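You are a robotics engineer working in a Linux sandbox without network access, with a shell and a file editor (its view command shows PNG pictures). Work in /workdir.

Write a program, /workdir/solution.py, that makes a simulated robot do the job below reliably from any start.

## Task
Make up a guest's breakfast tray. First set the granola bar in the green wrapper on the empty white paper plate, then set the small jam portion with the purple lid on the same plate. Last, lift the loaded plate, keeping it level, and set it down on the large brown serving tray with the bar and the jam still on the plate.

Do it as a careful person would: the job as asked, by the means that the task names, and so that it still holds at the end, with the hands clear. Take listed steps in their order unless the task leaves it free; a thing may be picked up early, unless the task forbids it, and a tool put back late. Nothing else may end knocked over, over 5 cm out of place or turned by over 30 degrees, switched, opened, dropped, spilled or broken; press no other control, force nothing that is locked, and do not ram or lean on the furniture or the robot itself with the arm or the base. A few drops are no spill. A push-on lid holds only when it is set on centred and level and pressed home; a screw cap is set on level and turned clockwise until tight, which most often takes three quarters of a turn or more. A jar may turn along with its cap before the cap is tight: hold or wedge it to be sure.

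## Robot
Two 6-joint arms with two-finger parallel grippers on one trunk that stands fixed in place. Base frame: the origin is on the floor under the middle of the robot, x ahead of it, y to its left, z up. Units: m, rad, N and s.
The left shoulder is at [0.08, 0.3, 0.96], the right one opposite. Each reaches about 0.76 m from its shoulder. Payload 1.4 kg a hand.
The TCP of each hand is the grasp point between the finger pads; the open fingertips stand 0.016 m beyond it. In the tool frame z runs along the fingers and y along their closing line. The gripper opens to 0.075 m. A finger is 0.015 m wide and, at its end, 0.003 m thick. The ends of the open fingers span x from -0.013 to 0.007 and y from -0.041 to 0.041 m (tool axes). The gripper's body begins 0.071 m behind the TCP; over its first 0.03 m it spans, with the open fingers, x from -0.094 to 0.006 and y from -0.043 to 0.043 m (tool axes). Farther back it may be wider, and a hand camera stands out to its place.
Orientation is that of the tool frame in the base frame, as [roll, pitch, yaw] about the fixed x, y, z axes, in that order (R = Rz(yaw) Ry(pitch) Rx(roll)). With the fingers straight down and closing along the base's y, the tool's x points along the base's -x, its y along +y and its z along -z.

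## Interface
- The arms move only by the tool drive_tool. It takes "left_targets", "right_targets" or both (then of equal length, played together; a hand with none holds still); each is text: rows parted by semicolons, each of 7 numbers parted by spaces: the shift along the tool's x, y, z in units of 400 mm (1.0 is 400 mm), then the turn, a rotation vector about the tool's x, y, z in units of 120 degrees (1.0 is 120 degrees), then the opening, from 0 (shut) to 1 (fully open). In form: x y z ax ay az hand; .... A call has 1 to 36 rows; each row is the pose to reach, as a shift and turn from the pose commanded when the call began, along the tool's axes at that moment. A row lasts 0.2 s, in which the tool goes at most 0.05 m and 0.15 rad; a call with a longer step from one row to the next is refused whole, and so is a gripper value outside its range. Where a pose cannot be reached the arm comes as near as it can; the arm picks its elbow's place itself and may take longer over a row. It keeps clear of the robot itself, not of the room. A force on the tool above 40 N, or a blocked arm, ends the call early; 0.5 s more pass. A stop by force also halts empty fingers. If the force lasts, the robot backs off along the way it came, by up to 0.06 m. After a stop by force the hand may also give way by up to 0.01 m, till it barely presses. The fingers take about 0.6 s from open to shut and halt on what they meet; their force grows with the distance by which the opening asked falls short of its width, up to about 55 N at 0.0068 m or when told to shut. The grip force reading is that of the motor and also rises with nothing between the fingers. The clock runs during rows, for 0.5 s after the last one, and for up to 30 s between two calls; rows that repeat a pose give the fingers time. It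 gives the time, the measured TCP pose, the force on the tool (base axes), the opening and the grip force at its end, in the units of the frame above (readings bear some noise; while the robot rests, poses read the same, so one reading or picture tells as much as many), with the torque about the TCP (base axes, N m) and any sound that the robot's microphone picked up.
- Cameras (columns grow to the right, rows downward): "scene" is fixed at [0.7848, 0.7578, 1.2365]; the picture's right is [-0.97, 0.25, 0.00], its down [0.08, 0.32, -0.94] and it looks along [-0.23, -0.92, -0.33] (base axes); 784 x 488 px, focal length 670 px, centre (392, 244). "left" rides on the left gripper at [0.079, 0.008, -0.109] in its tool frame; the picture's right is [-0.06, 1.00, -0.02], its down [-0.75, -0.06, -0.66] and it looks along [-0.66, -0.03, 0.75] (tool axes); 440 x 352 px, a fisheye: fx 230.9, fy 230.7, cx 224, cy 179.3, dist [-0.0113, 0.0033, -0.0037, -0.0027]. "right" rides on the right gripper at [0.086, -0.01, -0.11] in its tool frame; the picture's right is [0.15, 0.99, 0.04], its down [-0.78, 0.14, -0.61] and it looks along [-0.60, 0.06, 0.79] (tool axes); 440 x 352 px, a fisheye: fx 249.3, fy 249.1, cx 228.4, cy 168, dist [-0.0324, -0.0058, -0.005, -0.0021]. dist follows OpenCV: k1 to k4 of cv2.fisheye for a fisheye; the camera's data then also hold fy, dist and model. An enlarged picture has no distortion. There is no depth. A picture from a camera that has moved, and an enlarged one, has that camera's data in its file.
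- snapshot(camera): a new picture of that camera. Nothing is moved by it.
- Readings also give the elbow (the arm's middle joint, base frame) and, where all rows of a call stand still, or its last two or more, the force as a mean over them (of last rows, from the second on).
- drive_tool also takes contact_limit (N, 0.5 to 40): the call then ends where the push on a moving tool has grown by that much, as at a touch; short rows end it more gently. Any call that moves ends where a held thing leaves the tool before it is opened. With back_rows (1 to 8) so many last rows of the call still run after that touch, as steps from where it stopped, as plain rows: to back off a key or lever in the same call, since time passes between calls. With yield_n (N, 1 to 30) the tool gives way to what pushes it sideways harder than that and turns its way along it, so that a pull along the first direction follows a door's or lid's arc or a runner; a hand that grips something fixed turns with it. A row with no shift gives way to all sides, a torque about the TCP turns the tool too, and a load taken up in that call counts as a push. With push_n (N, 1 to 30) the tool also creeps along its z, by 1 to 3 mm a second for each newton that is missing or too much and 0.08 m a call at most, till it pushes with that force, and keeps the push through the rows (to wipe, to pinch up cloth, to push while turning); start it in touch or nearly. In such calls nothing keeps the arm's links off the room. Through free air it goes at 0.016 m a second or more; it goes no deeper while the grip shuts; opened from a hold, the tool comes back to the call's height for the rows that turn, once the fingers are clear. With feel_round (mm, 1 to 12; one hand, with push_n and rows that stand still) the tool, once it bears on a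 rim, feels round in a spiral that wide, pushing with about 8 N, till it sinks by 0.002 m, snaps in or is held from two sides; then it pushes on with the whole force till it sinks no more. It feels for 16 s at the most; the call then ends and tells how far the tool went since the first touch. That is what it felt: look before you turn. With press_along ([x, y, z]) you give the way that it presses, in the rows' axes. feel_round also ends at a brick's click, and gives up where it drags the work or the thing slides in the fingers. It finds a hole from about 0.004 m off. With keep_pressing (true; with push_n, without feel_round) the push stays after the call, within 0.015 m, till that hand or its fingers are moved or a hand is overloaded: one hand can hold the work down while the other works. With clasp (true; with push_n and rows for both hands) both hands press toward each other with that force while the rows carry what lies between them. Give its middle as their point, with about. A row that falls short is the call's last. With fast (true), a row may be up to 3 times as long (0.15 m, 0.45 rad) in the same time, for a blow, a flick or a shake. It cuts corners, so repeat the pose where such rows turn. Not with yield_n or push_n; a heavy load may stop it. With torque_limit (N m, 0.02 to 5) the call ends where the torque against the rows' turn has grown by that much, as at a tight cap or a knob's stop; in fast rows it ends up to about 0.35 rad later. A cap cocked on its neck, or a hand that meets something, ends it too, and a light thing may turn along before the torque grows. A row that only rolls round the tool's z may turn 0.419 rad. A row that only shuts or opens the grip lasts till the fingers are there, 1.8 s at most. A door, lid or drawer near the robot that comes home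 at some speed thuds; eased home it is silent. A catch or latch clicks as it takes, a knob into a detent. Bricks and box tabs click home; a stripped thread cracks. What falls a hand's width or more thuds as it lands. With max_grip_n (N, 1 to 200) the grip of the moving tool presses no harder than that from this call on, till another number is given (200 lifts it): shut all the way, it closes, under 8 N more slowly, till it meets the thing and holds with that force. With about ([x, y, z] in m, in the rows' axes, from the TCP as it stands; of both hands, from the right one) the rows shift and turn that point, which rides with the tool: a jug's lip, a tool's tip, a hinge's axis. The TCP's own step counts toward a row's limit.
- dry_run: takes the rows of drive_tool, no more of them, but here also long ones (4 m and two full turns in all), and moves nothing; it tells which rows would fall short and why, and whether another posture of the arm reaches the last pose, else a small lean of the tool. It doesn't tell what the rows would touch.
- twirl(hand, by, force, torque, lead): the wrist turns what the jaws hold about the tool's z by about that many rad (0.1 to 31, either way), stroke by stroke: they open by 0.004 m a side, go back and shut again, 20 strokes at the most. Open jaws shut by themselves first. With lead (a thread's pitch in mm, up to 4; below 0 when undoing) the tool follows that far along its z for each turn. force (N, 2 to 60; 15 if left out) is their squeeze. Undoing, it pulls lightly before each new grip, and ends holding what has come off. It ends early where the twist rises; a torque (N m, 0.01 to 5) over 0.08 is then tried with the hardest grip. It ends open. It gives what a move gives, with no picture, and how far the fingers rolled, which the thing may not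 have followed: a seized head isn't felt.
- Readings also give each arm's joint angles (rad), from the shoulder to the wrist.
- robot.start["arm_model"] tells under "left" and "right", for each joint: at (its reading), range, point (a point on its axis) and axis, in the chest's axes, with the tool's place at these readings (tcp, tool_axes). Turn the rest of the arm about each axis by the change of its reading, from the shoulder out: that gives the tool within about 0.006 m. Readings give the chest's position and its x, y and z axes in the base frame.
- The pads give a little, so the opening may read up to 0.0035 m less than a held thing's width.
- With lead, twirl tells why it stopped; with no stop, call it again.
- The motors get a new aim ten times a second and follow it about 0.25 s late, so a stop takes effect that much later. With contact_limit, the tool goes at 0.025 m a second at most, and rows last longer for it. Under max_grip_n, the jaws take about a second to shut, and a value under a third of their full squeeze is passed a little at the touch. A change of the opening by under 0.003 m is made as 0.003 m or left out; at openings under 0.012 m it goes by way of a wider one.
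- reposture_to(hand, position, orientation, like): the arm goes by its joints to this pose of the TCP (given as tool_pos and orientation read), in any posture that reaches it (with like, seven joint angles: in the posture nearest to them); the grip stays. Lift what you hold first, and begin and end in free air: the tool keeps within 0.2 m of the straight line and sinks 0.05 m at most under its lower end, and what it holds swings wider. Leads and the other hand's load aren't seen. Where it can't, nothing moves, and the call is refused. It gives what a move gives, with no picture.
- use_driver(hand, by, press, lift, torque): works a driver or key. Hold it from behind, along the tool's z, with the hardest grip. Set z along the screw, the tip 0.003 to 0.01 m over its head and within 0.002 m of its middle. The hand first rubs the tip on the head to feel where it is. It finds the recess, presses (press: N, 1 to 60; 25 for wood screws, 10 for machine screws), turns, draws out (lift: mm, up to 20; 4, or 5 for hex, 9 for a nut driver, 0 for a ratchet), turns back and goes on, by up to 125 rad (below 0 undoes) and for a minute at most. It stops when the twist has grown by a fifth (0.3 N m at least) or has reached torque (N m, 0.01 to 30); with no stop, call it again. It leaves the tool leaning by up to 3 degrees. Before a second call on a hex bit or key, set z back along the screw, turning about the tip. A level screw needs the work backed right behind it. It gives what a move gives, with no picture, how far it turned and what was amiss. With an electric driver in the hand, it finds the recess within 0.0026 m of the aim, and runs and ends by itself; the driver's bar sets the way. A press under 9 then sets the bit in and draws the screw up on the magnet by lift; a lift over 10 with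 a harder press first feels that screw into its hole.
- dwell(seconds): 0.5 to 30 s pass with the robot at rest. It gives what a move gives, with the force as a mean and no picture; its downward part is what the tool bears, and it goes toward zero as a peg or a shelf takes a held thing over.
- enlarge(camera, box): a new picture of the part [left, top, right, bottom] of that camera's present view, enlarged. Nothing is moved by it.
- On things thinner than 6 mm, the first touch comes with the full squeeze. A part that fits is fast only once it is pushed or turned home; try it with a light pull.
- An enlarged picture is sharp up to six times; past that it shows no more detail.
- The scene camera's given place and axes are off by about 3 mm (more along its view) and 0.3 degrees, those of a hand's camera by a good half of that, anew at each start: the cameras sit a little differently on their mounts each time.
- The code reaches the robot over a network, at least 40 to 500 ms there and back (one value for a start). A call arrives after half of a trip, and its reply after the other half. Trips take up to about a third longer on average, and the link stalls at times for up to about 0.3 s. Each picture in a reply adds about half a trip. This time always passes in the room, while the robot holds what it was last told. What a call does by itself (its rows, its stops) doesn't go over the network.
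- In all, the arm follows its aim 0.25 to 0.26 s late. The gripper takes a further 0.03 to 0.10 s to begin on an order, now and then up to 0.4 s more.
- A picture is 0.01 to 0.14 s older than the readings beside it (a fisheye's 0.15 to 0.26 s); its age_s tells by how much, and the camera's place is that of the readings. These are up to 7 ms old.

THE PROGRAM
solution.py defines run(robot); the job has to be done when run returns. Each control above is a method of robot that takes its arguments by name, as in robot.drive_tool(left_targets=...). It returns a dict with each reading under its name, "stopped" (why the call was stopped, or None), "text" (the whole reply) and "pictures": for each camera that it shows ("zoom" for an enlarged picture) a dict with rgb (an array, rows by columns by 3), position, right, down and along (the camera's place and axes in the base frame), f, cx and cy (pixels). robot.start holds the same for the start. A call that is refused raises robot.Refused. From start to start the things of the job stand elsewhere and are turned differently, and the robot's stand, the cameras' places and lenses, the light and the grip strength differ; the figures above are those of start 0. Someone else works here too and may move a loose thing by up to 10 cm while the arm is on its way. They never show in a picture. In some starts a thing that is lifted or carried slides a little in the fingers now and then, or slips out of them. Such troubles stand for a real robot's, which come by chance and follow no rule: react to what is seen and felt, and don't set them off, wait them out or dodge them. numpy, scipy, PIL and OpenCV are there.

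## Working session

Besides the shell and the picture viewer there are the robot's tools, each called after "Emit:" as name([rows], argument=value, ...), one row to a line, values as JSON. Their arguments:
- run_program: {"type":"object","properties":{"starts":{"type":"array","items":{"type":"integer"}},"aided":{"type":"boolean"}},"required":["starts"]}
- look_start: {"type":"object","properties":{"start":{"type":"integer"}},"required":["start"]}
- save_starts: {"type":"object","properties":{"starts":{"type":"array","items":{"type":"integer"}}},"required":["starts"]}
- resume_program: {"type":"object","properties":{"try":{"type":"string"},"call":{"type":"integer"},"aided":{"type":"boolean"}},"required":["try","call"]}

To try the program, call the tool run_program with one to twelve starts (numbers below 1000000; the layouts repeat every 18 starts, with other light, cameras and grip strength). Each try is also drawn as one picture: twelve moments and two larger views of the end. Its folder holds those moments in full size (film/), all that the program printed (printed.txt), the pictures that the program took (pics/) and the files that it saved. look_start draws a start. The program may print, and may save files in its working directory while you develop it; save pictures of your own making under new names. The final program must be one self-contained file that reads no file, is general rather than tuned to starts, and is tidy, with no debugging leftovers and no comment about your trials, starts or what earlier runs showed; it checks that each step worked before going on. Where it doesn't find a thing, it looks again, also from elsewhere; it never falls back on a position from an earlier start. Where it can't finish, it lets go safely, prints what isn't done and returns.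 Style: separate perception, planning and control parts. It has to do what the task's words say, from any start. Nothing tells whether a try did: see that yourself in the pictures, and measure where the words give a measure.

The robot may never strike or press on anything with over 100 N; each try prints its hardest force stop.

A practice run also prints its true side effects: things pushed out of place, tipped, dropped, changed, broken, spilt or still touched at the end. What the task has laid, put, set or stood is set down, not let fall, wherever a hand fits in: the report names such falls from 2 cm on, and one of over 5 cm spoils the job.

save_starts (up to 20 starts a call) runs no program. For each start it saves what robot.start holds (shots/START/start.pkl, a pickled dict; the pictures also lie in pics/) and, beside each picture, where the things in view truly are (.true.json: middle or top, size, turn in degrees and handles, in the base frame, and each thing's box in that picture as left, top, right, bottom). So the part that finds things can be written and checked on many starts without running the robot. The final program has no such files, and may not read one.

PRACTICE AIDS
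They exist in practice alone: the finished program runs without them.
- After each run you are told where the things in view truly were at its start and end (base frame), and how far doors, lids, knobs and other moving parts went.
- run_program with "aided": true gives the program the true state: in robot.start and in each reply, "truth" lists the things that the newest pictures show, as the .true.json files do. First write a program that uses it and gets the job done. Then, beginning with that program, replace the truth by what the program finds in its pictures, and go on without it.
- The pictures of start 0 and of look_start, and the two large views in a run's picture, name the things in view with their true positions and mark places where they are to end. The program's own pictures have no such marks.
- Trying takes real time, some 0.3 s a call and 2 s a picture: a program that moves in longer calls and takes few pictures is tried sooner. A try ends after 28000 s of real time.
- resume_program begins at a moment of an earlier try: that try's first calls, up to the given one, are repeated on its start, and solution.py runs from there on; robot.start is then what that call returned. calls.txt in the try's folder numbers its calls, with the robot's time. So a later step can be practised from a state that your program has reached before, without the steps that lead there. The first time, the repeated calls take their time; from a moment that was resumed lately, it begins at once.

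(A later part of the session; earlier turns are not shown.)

```bash
cd /workdir && sed -n 1195,1523p solution.py
```

```text
            if excess < 0.001 or self.reading.p[2] > level + 0.001:
                break
            self.drive(self.command.shifted(min(excess, 0.005) * UP), GENTLE)
        return level - goal.p[2]


# ======================================================================================
# The job
# ======================================================================================

ATTEMPTS = 16           # at handling a thing, in the whole job
NEAT_ATTEMPTS = 12      # after so many, food may stay wherever it lies on the plate
LOOKS = 7               # on one approach
IN_THE_WAY = 0.012      # fingers that touch this much too high have come down on something else
PERCHED = 0.008         # and so has food that does
PINCHED_RIM = 0.0012    # the least opening that the fingers read with the plate between them
PINCH_SINK = 0.005


class Unfinished(Exception):
    """A step of the job cannot be done."""


class Job:
    def __init__(self, robot):
        self.robot = robot
        self.world = world = World(robot.start["chest position"][2])
        self.arms = [Arm(robot, side, world) for side in ("left", "right")]
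        self.scene = Eye("scene", [0.3 * DEG, 0.3 * DEG, 0.015])
        self.steps = [(world.bar, world.plate), (world.jam, world.plate), (world.plate, world.tray)]
        self.steps_done = 0
        self.hindered = set()       # food that has met something on its way down to the plate
        self.last_arm = self.tray_in_scene = None

    def carry_out(self):
        """Work on the first step that is not seen to hold, till all of them are."""
        self.survey()
        attempts = 0
        while self.steps_done < len(self.steps):
            thing, dish = self.steps[self.steps_done]
            arm = self.locate(thing, dish)
            built_upon = any(self.world.lies_on(*step) for step in self.steps[self.steps_done + 1:])
            if self.world.lies_on(thing, dish, neatly=attempts < NEAT_ATTEMPTS and not built_upon):
                self.steps_done += 1
                continue
            attempts += 1
            if attempts > ATTEMPTS:
                raise Unfinished(f"the {thing.name} does not get onto the {dish.name}")
            if thing is self.world.plate:
                self.serve(arm)
            else:
                self.load(arm, thing)
            self.steps_done, self.last_arm = 0, arm
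            for arm in self.arms:
                arm.seen.clear()

    def give_up(self):
        """Set down whatever is held, and take the hands away."""
        for arm in self.arms:
            with suppress(self.robot.Refused):
                if arm.holds(PINCHED_RIM):
                    arm.touch_down(arm.pose.shifted(-0.015 * UP))
                    self.draw_out(arm)
                self.stand_back(arm)

    # ---- looking ----

    def look_from_scene(self, wanted, ignored=()):
        view = View(self.robot.snapshot(camera="scene")["pictures"]["scene"])
        return self.world.read(view, self.scene, np.array([*WORK_MIDDLE, self.world.counter]), wanted, ignored)

    def survey(self):
        """A first look from the scene camera. The size of the dishes in it tells how high the counter is."""
        world = self.world
        for thing in self.look_from_scene([world.plate, world.tray]):
            thing.state[Z] -= self.scene.error[2]
        world.counter -= self.scene.error[2]
        self.scene.error[2] = 0

    def watch_tray(self, follow):
        """Note where the scene camera sees the tray; if asked, follow a move made since that note."""
        world, tray = self.world, self.world.tray
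        believed = tray.state.copy()
        now = tray.state if self.look_from_scene([tray], [world.plate, *world.food]) else None
        if not follow:
            self.tray_in_scene = now
        elif now is not None and self.tray_in_scene is not None:
            moved = now - self.tray_in_scene
            if span(moved) > 0.03:
                believed[[X, Y, YAW]] += moved[[X, Y, YAW]]
                self.tray_in_scene = now
        tray.state = believed

    def hand_view(self, arm, grasp=None):
        """A picture from a hand's camera, with the gripper and what it holds marked as being in the way."""
        view = View(self.robot.snapshot(camera=arm.side)["pictures"][arm.side])
        for part in (*finger_points(FINGER, arm.width), PALM):
            view.hide(arm.reading(part))
        if grasp:
            view.hide((arm.reading @ grasp.held)(grasp.corners * [1.1, 1, 1]))
        return view

    def look(self, arm, wanted, ignored=(), grasp=None):
        """Update the world from a hand's camera. Gives the things seen."""
        arm.eye.age(np.abs(arm.joints - arm.joints_at_last_look).max())
        arm.joints_at_last_look = arm.joints
        return self.world.read(self.hand_view(arm, grasp), arm.eye, arm.reading.p, wanted, ignored)

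    def stand_back(self, arm, yaw=0.0):
        """Take an empty hand up to its lookout."""
        lookout = arm.plan.lookout(yaw)
        if arm.pose.distance(lookout) > 0.04:
            arm.rise(self.world.counter + 0.1)
            arm.travel(lookout, RIM_OPENING)

    def find(self, arm, things):
        """Look out for things with one hand, from several places if need be. Tells whether all were seen."""
        for swing in np.array([0, 20, -20, 45, -45]) * DEG:
            missing = things - arm.seen
            if not missing:
                break
            for other in set(self.arms) - {arm}:
                self.stand_back(other)
            places = [thing.place for thing in missing if thing.state is not None] or [np.array([*WORK_MIDDLE, 0])]
            self.stand_back(arm, np.clip(arm.plan.outward(np.mean(places, axis=0)) + swing, -55 * DEG, 55 * DEG))
            beneath = {dish for thing, dish in self.steps if self.world.lies_on(thing, dish)}
            arm.seen |= self.look(arm, missing | beneath)
        return things <= arm.seen

    def locate(self, thing, dish):
        """Find a thing and the dish that it is to go on. Gives the arm to take it there."""
        pair = {thing, dish}

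        def stretch(arm):
            return max((span(t.place - arm.kinematics.base) for t in pair if t.state is not None), default=0)

        checking = self.world.lies_on(thing, dish)
        for arm in sorted(self.arms, key=lambda arm: 0 if checking and arm is self.last_arm else stretch(arm)):
            if self.find(arm, pair):
                nearest = min(self.arms, key=stretch)
                return nearest if not self.world.lies_on(thing, dish) and self.find(nearest, pair) else arm
        unseen = [t.name for t in (thing, dish) if not all(t in arm.seen for arm in self.arms)]
        raise Unfinished("cannot find the " + " or the ".join(unseen))

    # ---- the food ----

    def load(self, arm, food):
        """Set a piece of food on the plate; or, where it lies too far off or askew for that, make it lie handier."""
        grasp = self.close_in(arm, food)
        if grasp is None:
            return
        if grasp.opening == 0:
            self.draw_nearer(arm, food, grasp)
        elif self.pick_up(arm, food, grasp):
            self.set_down(arm, food, grasp)

    def close_in(self, arm, food):
        """Bring the fingers just over a piece of food, under the hand's camera. Gives the grasp, or None."""
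        grasp, distance, doubted = arm.plan.approach(food), 1, None
        for _ in range(LOOKS):
            if grasp is None or distance > 2:
                break
            aim = grasp.pose
            stand_off = aim.shifted((0.02 + 0.04 * distance) * UP - 0.045 * distance * aim.R[:, 2] * [1, 1, 0])
            arm.rise(stand_off.p[2] - 0.01)
            arm.move(stand_off, opening=grasp.opening)
            if food not in self.look(arm, [food]):
                distance += 1
                continue
            grasp = arm.plan.approach(food, grasp)
            if grasp is None or span(grasp.pose.p - aim.p) > 0.02 or grasp.pose.distance(aim) > 0.06:
                continue
            hover = grasp.pose.shifted(0.024 * UP)
            arm.move(hover, STEADY, grasp.opening)
            arm.settle(hover, 0.004)
            seen_twice = doubted is not None and span(food.place - doubted) < 0.01
            if seen_twice or Reader(self.hand_view(arm), arm.eye, arm.reading.p, self.world.counter).still_there(food):
                return grasp
            doubted = food.place.copy()
        return None

    def draw_nearer(self, arm, food, grasp):
        """Slide a piece of food along with the fingertips hooked over it."""
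        way = arm.plan.drag(food, grasp)
        arm.touch_down(grasp.pose, press=0.006)
        arm.drive(arm.command.shifted(way), GENTLE)
        arm.drive(arm.command.shifted(0.03 * UP - 0.012 * unit(way)), GENTLE)

    def pick_up(self, arm, food, grasp):
        """Feel down to what the food lies on, grip it lightly and lift it. Tells whether it is held."""
        higher = arm.touch_down(grasp.pose, solid=not self.world.lies_on(food, self.world.plate))
        if higher > IN_THE_WAY:
            return False
        arm.eye.error[2] -= higher
        arm.grip(0, FOOD_GRIP)
        width = grasp.size[1]
        gripped = abs(arm.width - width) < 0.012
        if gripped and arm.carry(arm.plan.carried(grasp.pose, grasp), GENTLE) and arm.holds(width / 2):
            return True
        arm.grip(grasp.opening)
        return False

    def set_down(self, arm, food, grasp):
        """Set held food on the plate, and let go.

        It is set aside for a new look instead if the hold will not do, or the first time that it touches too high.
        """
        will_do = grasp.firm or self.world.lies_on(food, self.world.plate)
        goal = self.carry_to_plate(arm, food, grasp) if will_do else None
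        if goal and self.lower(arm, grasp, goal) > PERCHED and food not in self.hindered:
            self.hindered.add(food)
            arm.carry(arm.plan.carried(arm.pose, grasp), GENTLE)
            goal = None
        if goal is None:
            self.lower(arm, grasp, arm.plan.set_aside(food, grasp))
        arm.grip(arm.width + RELEASE)
        food.state[:2] = (arm.pose @ grasp.held).p[:2]
        food.state[YAW] += rotvec(arm.pose.R @ grasp.pose.R.T)[2]

    def carry_to_plate(self, arm, food, grasp):
        """Carry held food low to the plate and look where that is now. Gives the pose to set it down, or None."""
        goal = arm.plan.set_down(food, grasp)
        for _ in range(3):
            aim = goal
            if aim is None or not arm.carry(arm.plan.short_of(aim, grasp)):
                break
            self.look(arm, [self.world.plate], [food], grasp)
            goal = arm.plan.set_down(food, grasp, aim)
            if goal and span(goal.p - aim.p) < 0.03:
                break
        return goal

    def lower(self, arm, grasp, goal):
        """Lower held food till it touches, unless it has slipped out. Gives how much too high it came to rest."""
        if arm.holds(grasp.size[1] / 2) and arm.carry(arm.plan.carried(goal, grasp)):
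            arm.move(goal.shifted(0.02 * UP), GENTLE)
            arm.settle(goal.shifted(0.02 * UP), 0.004)
        return arm.touch_down(goal) if arm.holds(grasp.size[1] / 2) else 0

    # ---- the plate ----

    def serve(self, arm):
        """Take the loaded plate by its rim and set it on the tray."""
        self.watch_tray(follow=False)
        grip = self.face_plate(arm)
        if grip:
            self.pinch_rim(arm, *grip)
            if arm.holds(PINCHED_RIM):
                self.put_plate(arm, arm.pose.inverse() @ self.world.plate.pose)
            self.draw_out(arm)

    def face_plate(self, arm):
        """Bring the open fingers down before the plate's rim. Gives the pose for the grip and the way in, or None."""
        world = self.world
        grip, close, doubted = arm.plan.rim_grip(), False, False
        for _ in range(LOOKS):
            if grip is None:
                break
            aim, inward = grip
            stand_off = aim.shifted(0.02 * UP - 0.04 * inward if close else 0.08 * UP - 0.06 * inward)
            arm.rise(stand_off.p[2])
            arm.move(stand_off, STEADY if close else BRISK, RIM_OPENING)
            if world.plate in self.look(arm, [world.plate], ignored=world.food):
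                grip = arm.plan.rim_grip(aim.R)
                steady = grip is not None and span(grip[0].p - aim.p) < 0.015
                if steady and close:
                    return grip
                close, doubted = steady, doubted and steady
            elif not close:
                break
            elif doubted:       # it has just been seen again from higher up, and had not moved
                return grip
            else:
                close, doubted = False, True
        return None

    def pinch_rim(self, arm, pose, inward):
        """Slide the fingers over the rim and shut them by small steps.

        The hand sinks as they shut, but the lower finger meets the rim first: the upper one would tip the plate.
        """
        arm.move(pose.shifted(0.002 * UP - 0.028 * inward), GENTLE)
        arm.settle(pose.shifted(0.001 * UP - 0.026 * inward), 0.002)
        arm.drive(arm.command.shifted(pose.p - arm.pose.p - 0.003 * UP), GENTLE)
        for opening in (0.018, 0.011, 0.007, 0.0035):
            too_high = arm.pose.p[2] - (pose.p[2] - PINCH_SINK)
            arm.drive(arm.command.shifted(-0.6 * too_high * UP), GENTLE, opening, max_grip_n=PLATE_GRIPS[0])
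        for force in PLATE_GRIPS:
            arm.grip(0, force)

    def put_plate(self, arm, held):
        """Lift the pinched plate, carry it level and low to the tray, and set it down there.

        `held` is its pose in tool axes.
        """
        source, goal, arrived = arm.pose, None, False
        for _ in range(2 * LOOKS):
            self.watch_tray(follow=True)
            aim, goal = goal, arm.plan.landing(held, goal) or source
            carried, landed = way_down(goal)
            if arrived and span(goal.p - aim.p) < 0.02:
                arm.move(landed.shifted(0.016 * UP), GENTLE)
                break
            arrived = arm.carry_pinched(carried)
            if not arm.holds(PINCHED_RIM):
                break
            held = self.world.read_held_plate(self.hand_view(arm), arm.reading, held)
        if arm.holds(PINCHED_RIM):
            arm.touch_down(goal)
        self.world.carry_plate(arm.pose(held.p))

    def draw_out(self, arm):
        """Open the fingers, raise the wrist over any rim behind them, and draw them back."""
        tip, along = arm.command(0.016 * UP), arm.command.R[:, 2]
        arm.grip(arm.width + 0.0185)
        arm.drive(arm.command.dipped(10 * DEG, tip).shifted(0.004 * UP), GENTLE)
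        arm.drive(arm.command.shifted(-0.04 * along), GENTLE)


def run(robot):
    job = Job(robot)
    try:
        job.carry_out()
        print("Done: the plate stands on the tray with the granola bar and the jam on it.")
    except (Unfinished, robot.Refused) as trouble:
        job.give_up()
        print(f"Stopped: {trouble}.")
        for thing, dish in job.steps[job.steps_done:]:
            print(f"Not done, or not seen to be: the {thing.name} on the {dish.name}.")
```

```bash
cd /workdir && ls runs/105_start368/pics | head -80; for d in runs/105_* runs/106_*; do echo "${d##*/} snaps $(grep -c snapshot $d/calls.txt) calls $(wc -l < $d/calls.txt) : $(cat $d/printed.txt | cut -c1-40)"; done
```

```text
000_left.json
000_left.png
000_right.json
000_right.png
000_scene.json
000_scene.png
001_scene.json
001_scene.png
008_left.json
008_left.png
011_left.json
011_left.png
014_left.json
014_left.png
031_left.json
031_left.png
049_left.json
049_left.png
052_left.json
052_left.png
054_left.json
054_left.png
058_left.json
058_left.png
072_left.json
072_left.png
097_left.json
097_left.png
100_left.json
100_left.png
103_left.json
103_left.png
117_left.json
117_left.png
132_left.json
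132_left.png
136_right.json
136_right.png
137_scene.json
137_scene.png
139_right.json
139_right.png
141_right.json
141_right.png
144_right.json
144_right.png
159_scene.json
159_scene.png
170_right.json
170_right.png
171_scene.json
171_scene.png
187_right.json
187_right.png
105_start360 snaps 21 calls 115 : Done: the plate stands on the tray with 
105_start361 snaps 18 calls 109 : Done: the plate stands on the tray with 
105_start362 snaps 18 calls 107 : Done: the plate stands on the tray with 
105_start363 snaps 18 calls 114 : Done: the plate stands on the tray with 
105_start364 snaps 22 calls 138 : Done: the plate stands on the tray with 
105_start365 snaps 21 calls 132 : Done: the plate stands on the tray with 
105_start366 snaps 21 calls 117 : Done: the plate stands on the tray with 
105_start367 snaps 21 calls 118 : Done: the plate stands on the tray with 
105_start368 snaps 24 calls 157 : Done: the plate stands on the tray with 
105_start369 snaps 22 calls 120 : Done: the plate stands on the tray with 
105_start370 snaps 18 calls 104 : Done: the plate stands on the tray with 
105_start371 snaps 18 calls 110 : Done: the plate stands on the tray with 
106_start372 snaps 21 calls 120 : Done: the plate stands on the tray with 
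106_start373 snaps 22 calls 126 : Done: the plate stands on the tray with 
106_start374 snaps 19 calls 110 : Done: the plate stands on the tray with 
106_start375 snaps 18 calls 114 : Done: the plate stands on the tray with 
106_start376 snaps 18 calls 107 : Done: the plate stands on the tray with 
106_start377 snaps 18 calls 115 : Done: the plate stands on the tray with 
106_start378 snaps 18 calls 111 : Done: the plate stands on the tray with 
106_start379 snaps 19 calls 112 : Done: the plate stands on the tray with 
106_start380 snaps 18 calls 108 : Done: the plate stands on the tray with 
106_start381 snaps 20 calls 112 : Done: the plate stands on the tray with 
106_start382 snaps 20 calls 123 : Done: the plate stands on the tray with 
106_start383 snaps 21 calls 128 : Done: the plate stands on the tray with 
```

```bash
cd /workdir && cat > /tmp/sheet.py <<'E'
import sys,glob,os
from PIL import Image, ImageDraw
out=sys.argv[1]; rows=[]
for d in sys.argv[2:]:
    fs=[f for f in sorted(glob.glob(d+'/pics/*.png')) if 'scene' not in f and '/000_' not in f]
    rows.append((d,fs))
W,H=220,176; cols=7
n=sum((len(fs)+cols-1)//cols for d,fs in rows)
im=Image.new('RGB',(W*cols,H*n)); dr=ImageDraw.Draw(im); r=0
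for d,fs in rows:
    for i,f in enumerate(fs):
        x,y=(i%cols)*W,(r+i//cols)*H
        im.paste(Image.open(f).convert('RGB').crop((70,40,370,280)).resize((W,H)),(x,y))
        dr.rectangle((x,y,x+110,y+11),fill=(0,0,0)); dr.text((x+1,y),d[-3:]+' '+os.path.basename(f)[:-4],fill=(255,255,0))
    r+=(len(fs)+cols-1)//cols
im.save(out)
E
python3 /tmp/sheet.py /tmp/s368.png runs/105_start368 runs/105_start364
for d in runs/105_* runs/106_*; do echo -n "${d##*t}: "; awk '{ if ($4=="snapshot") {printf "%d|", n; n=0} else n++ } END {print ""}' $d/calls.txt; done
```

```text
360: 0|4|1|2|8|13|1|2|2|1|2|10|13|2|0|1|1|12|8|0|11|
361: 0|4|1|2|8|13|1|1|10|14|2|0|1|1|12|9|0|12|
362: 0|2|1|2|9|13|1|2|11|12|2|0|1|1|12|9|0|11|
363: 0|4|1|2|9|11|1|2|11|15|2|0|1|1|12|9|0|15|
364: 0|4|1|2|11|1|2|9|12|1|2|12|17|2|0|1|1|1|12|10|0|15|
365: 0|2|1|2|10|12|1|2|12|1|3|10|13|2|0|1|1|12|10|0|16|
366: 0|3|1|2|2|1|2|9|13|1|2|9|12|2|0|1|1|12|11|0|12|
367: 0|3|1|1|8|11|1|2|2|1|3|11|13|2|0|1|1|12|9|0|15|
368: 0|4|1|2|12|14|1|1|2|10|20|1|2|11|12|2|0|1|1|1|13|9|0|13|
369: 0|3|1|2|10|14|1|1|2|2|1|2|10|12|2|0|1|1|13|9|0|11|
370: 0|4|1|2|8|12|1|1|9|12|2|0|1|1|12|9|0|11|
371: 0|4|1|2|9|11|1|2|11|13|2|0|1|1|12|9|0|13|
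372: 0|4|1|2|2|1|2|11|14|1|2|10|13|1|0|1|1|12|9|0|12|
373: 0|4|1|2|8|12|1|1|12|1|2|1|11|10|2|0|1|1|12|8|0|14|
374: 0|4|1|2|9|12|1|2|10|13|2|0|1|1|12|9|0|11|1|
375: 0|4|1|2|9|14|1|2|14|13|2|0|1|1|12|8|0|12|
376: 0|4|1|2|9|13|1|2|10|11|2|0|1|1|12|8|0|12|
377: 0|3|1|2|11|13|1|2|11|13|2|0|1|1|12|11|0|13|
378: 0|4|1|2|9|12|1|1|11|14|2|0|1|1|13|9|0|12|
379: 0|4|1|2|8|13|1|2|10|13|2|0|1|1|12|9|0|13|1|
380: 0|2|1|1|9|13|1|2|10|15|2|0|1|1|12|9|0|11|
381: 0|4|1|1|2|9|13|1|1|10|13|0|2|0|1|1|13|9|0|11|
382: 0|4|1|2|2|12|13|1|2|9|16|2|0|1|1|1|12|10|0|14|
383: 0|2|1|2|9|13|1|2|13|1|2|10|10|2|0|1|1|12|10|0|15|
```

View /tmp/s368.png

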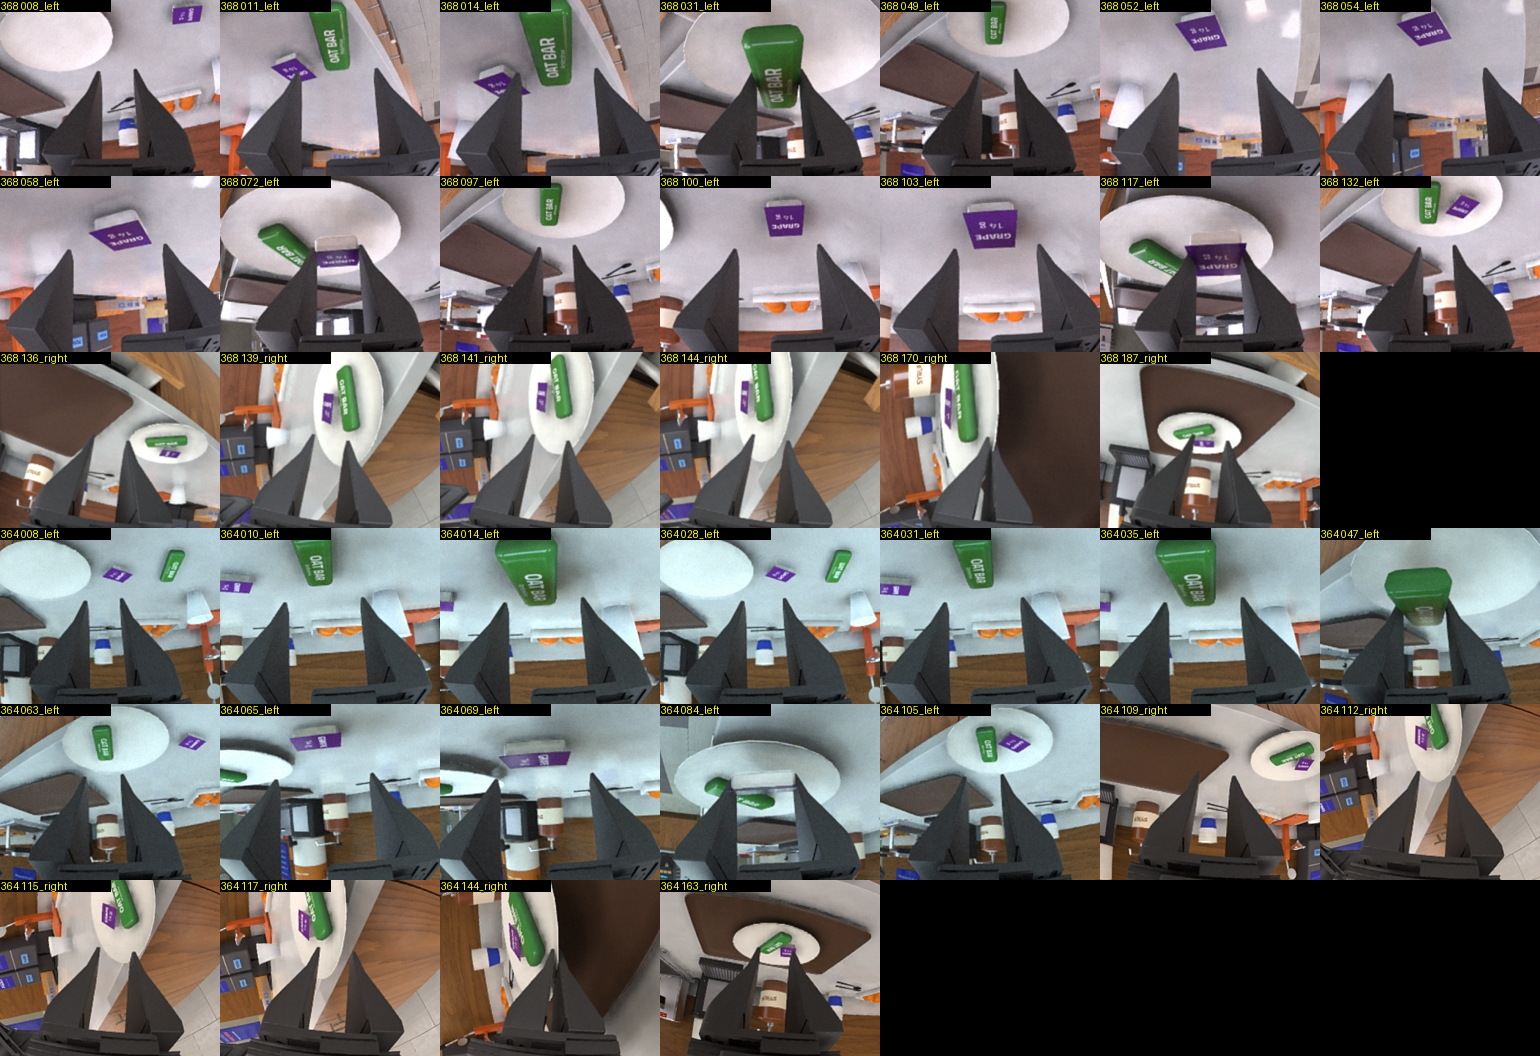

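```bash
cd /workdir && sed -i "s/if 'scene' not in f and/if 'left' in f and/" /tmp/sheet.py && python3 /tmp/sheet.py /tmp/s365.png runs/105_start365 runs/106_start373 runs/106_start383
echo 364; sed -n 11,24p runs/105_start364/calls.txt | tr '\n' ';'; echo
for d in runs/105_start365 runs/106_start373 runs/106_start383; do echo $d; sed -n 36,56p $d/calls.txt | sed 's/ s drive_tool//' | tr '\n' ';'; echo; done
cmp dev/final_v4.py solution.py && cmp runs/106_start383/solution.py solution.py && echo identical
grep -nE "open\(|import |DBG|truth|pickle|np\.load|imread|imwrite|\.save\(|print\(" solution.py; sed -n 1,14p solution.py
```

```text
364
11 18.2 s snapshot;12 19.4 s drive_tool;13 20.2 s drive_tool;14 21.0 s drive_tool;15 21.8 s drive_tool;16 22.6 s drive_tool;17 23.4 s drive_tool;18 26.5 s drive_tool;19 29.5 s drive_tool;20 30.9 s drive_tool;21 32.2 s drive_tool;22 34.5 s drive_tool;23 34.5 s snapshot;24 37.8 s drive_tool;
runs/105_start365
36 58.1;37 58.9;38 58.9 s snapshot;39 60.0;40 60.7;41 61.5;42 62.3;43 63.1;44 63.8;45 64.6;46 65.4;47 68.4;48 69.9;49 71.5;50 76.3;51 76.3 s snapshot;52 81.7;53 81.8 s snapshot;54 83.9;55 84.7;56 85.5;
runs/106_start373
36 54.1;37 54.1 s snapshot;38 55.4;39 56.2;40 57.0;41 57.8;42 58.6;43 59.4;44 62.4;45 64.7;46 69.1;47 70.1;48 71.3;49 74.1;50 74.2 s snapshot;51 77.9;52 78.0 s snapshot;53 79.7;54 80.5;55 80.6 s snapshot;56 83.2;
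runs/106_start383
36 57.5;37 58.5;38 58.6 s snapshot;39 59.7;40 60.5;41 61.3;42 62.2;43 63.0;44 63.8;45 64.6;46 65.5;47 66.3;48 69.3;49 71.0;50 72.6;51 77.4;52 77.5 s snapshot;53 81.3;54 81.5 s snapshot;55 83.6;56 84.4;
identical
6:from contextlib import suppress
7:from dataclasses import dataclass, replace
8:from itertools import product
10:import cv2
11:import numpy as np
12:from scipy.optimize import least_squares
13:from scipy.spatial.transform import Rotation
1518:        print("Done: the plate stands on the tray with the granola bar and the jam on it.")
1521:        print(f"Stopped: {trouble}.")
1523:            print(f"Not done, or not seen to be: the {thing.name} on the {dish.name}.")
"""Set the granola bar and the jam on the paper plate, then the plate on the serving tray.

The arms' readings are off by several degrees, so every approach is guided by the hand's own
camera: the outlines of the things in a picture tell where the hand truly is against them.
"""
from contextlib import suppress
from dataclasses import dataclass, replace
from itertools import product

import cv2
import numpy as np
from scipy.optimize import least_squares
from scipy.spatial.transform import Rotation
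```

View /tmp/s365.png

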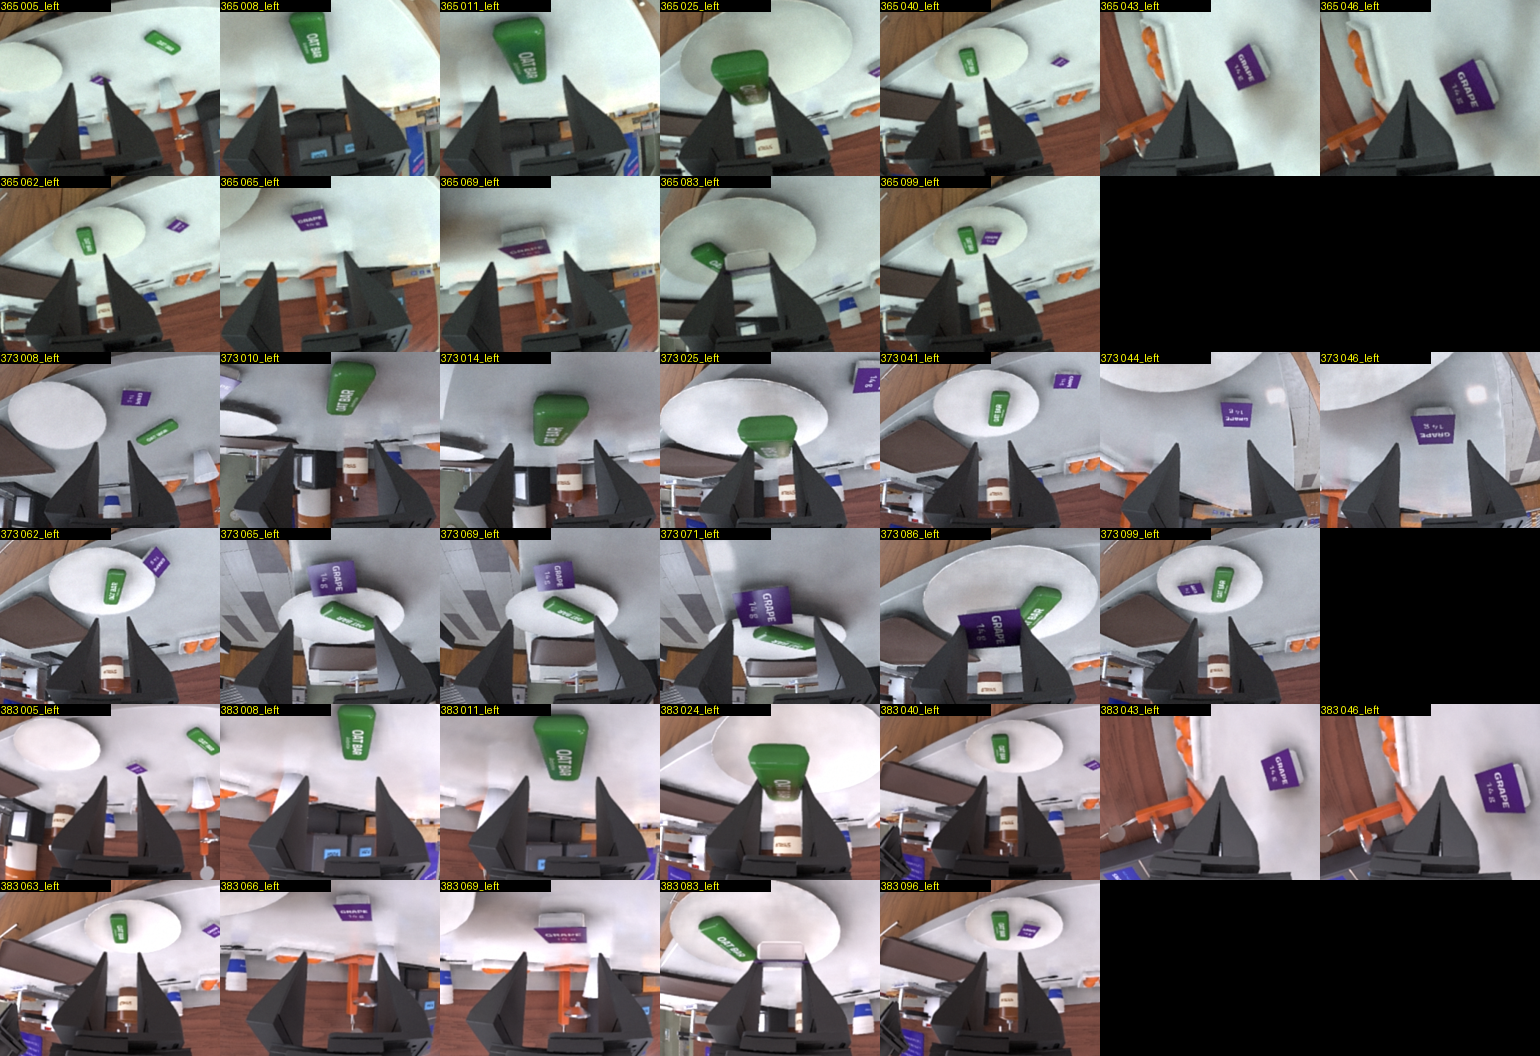

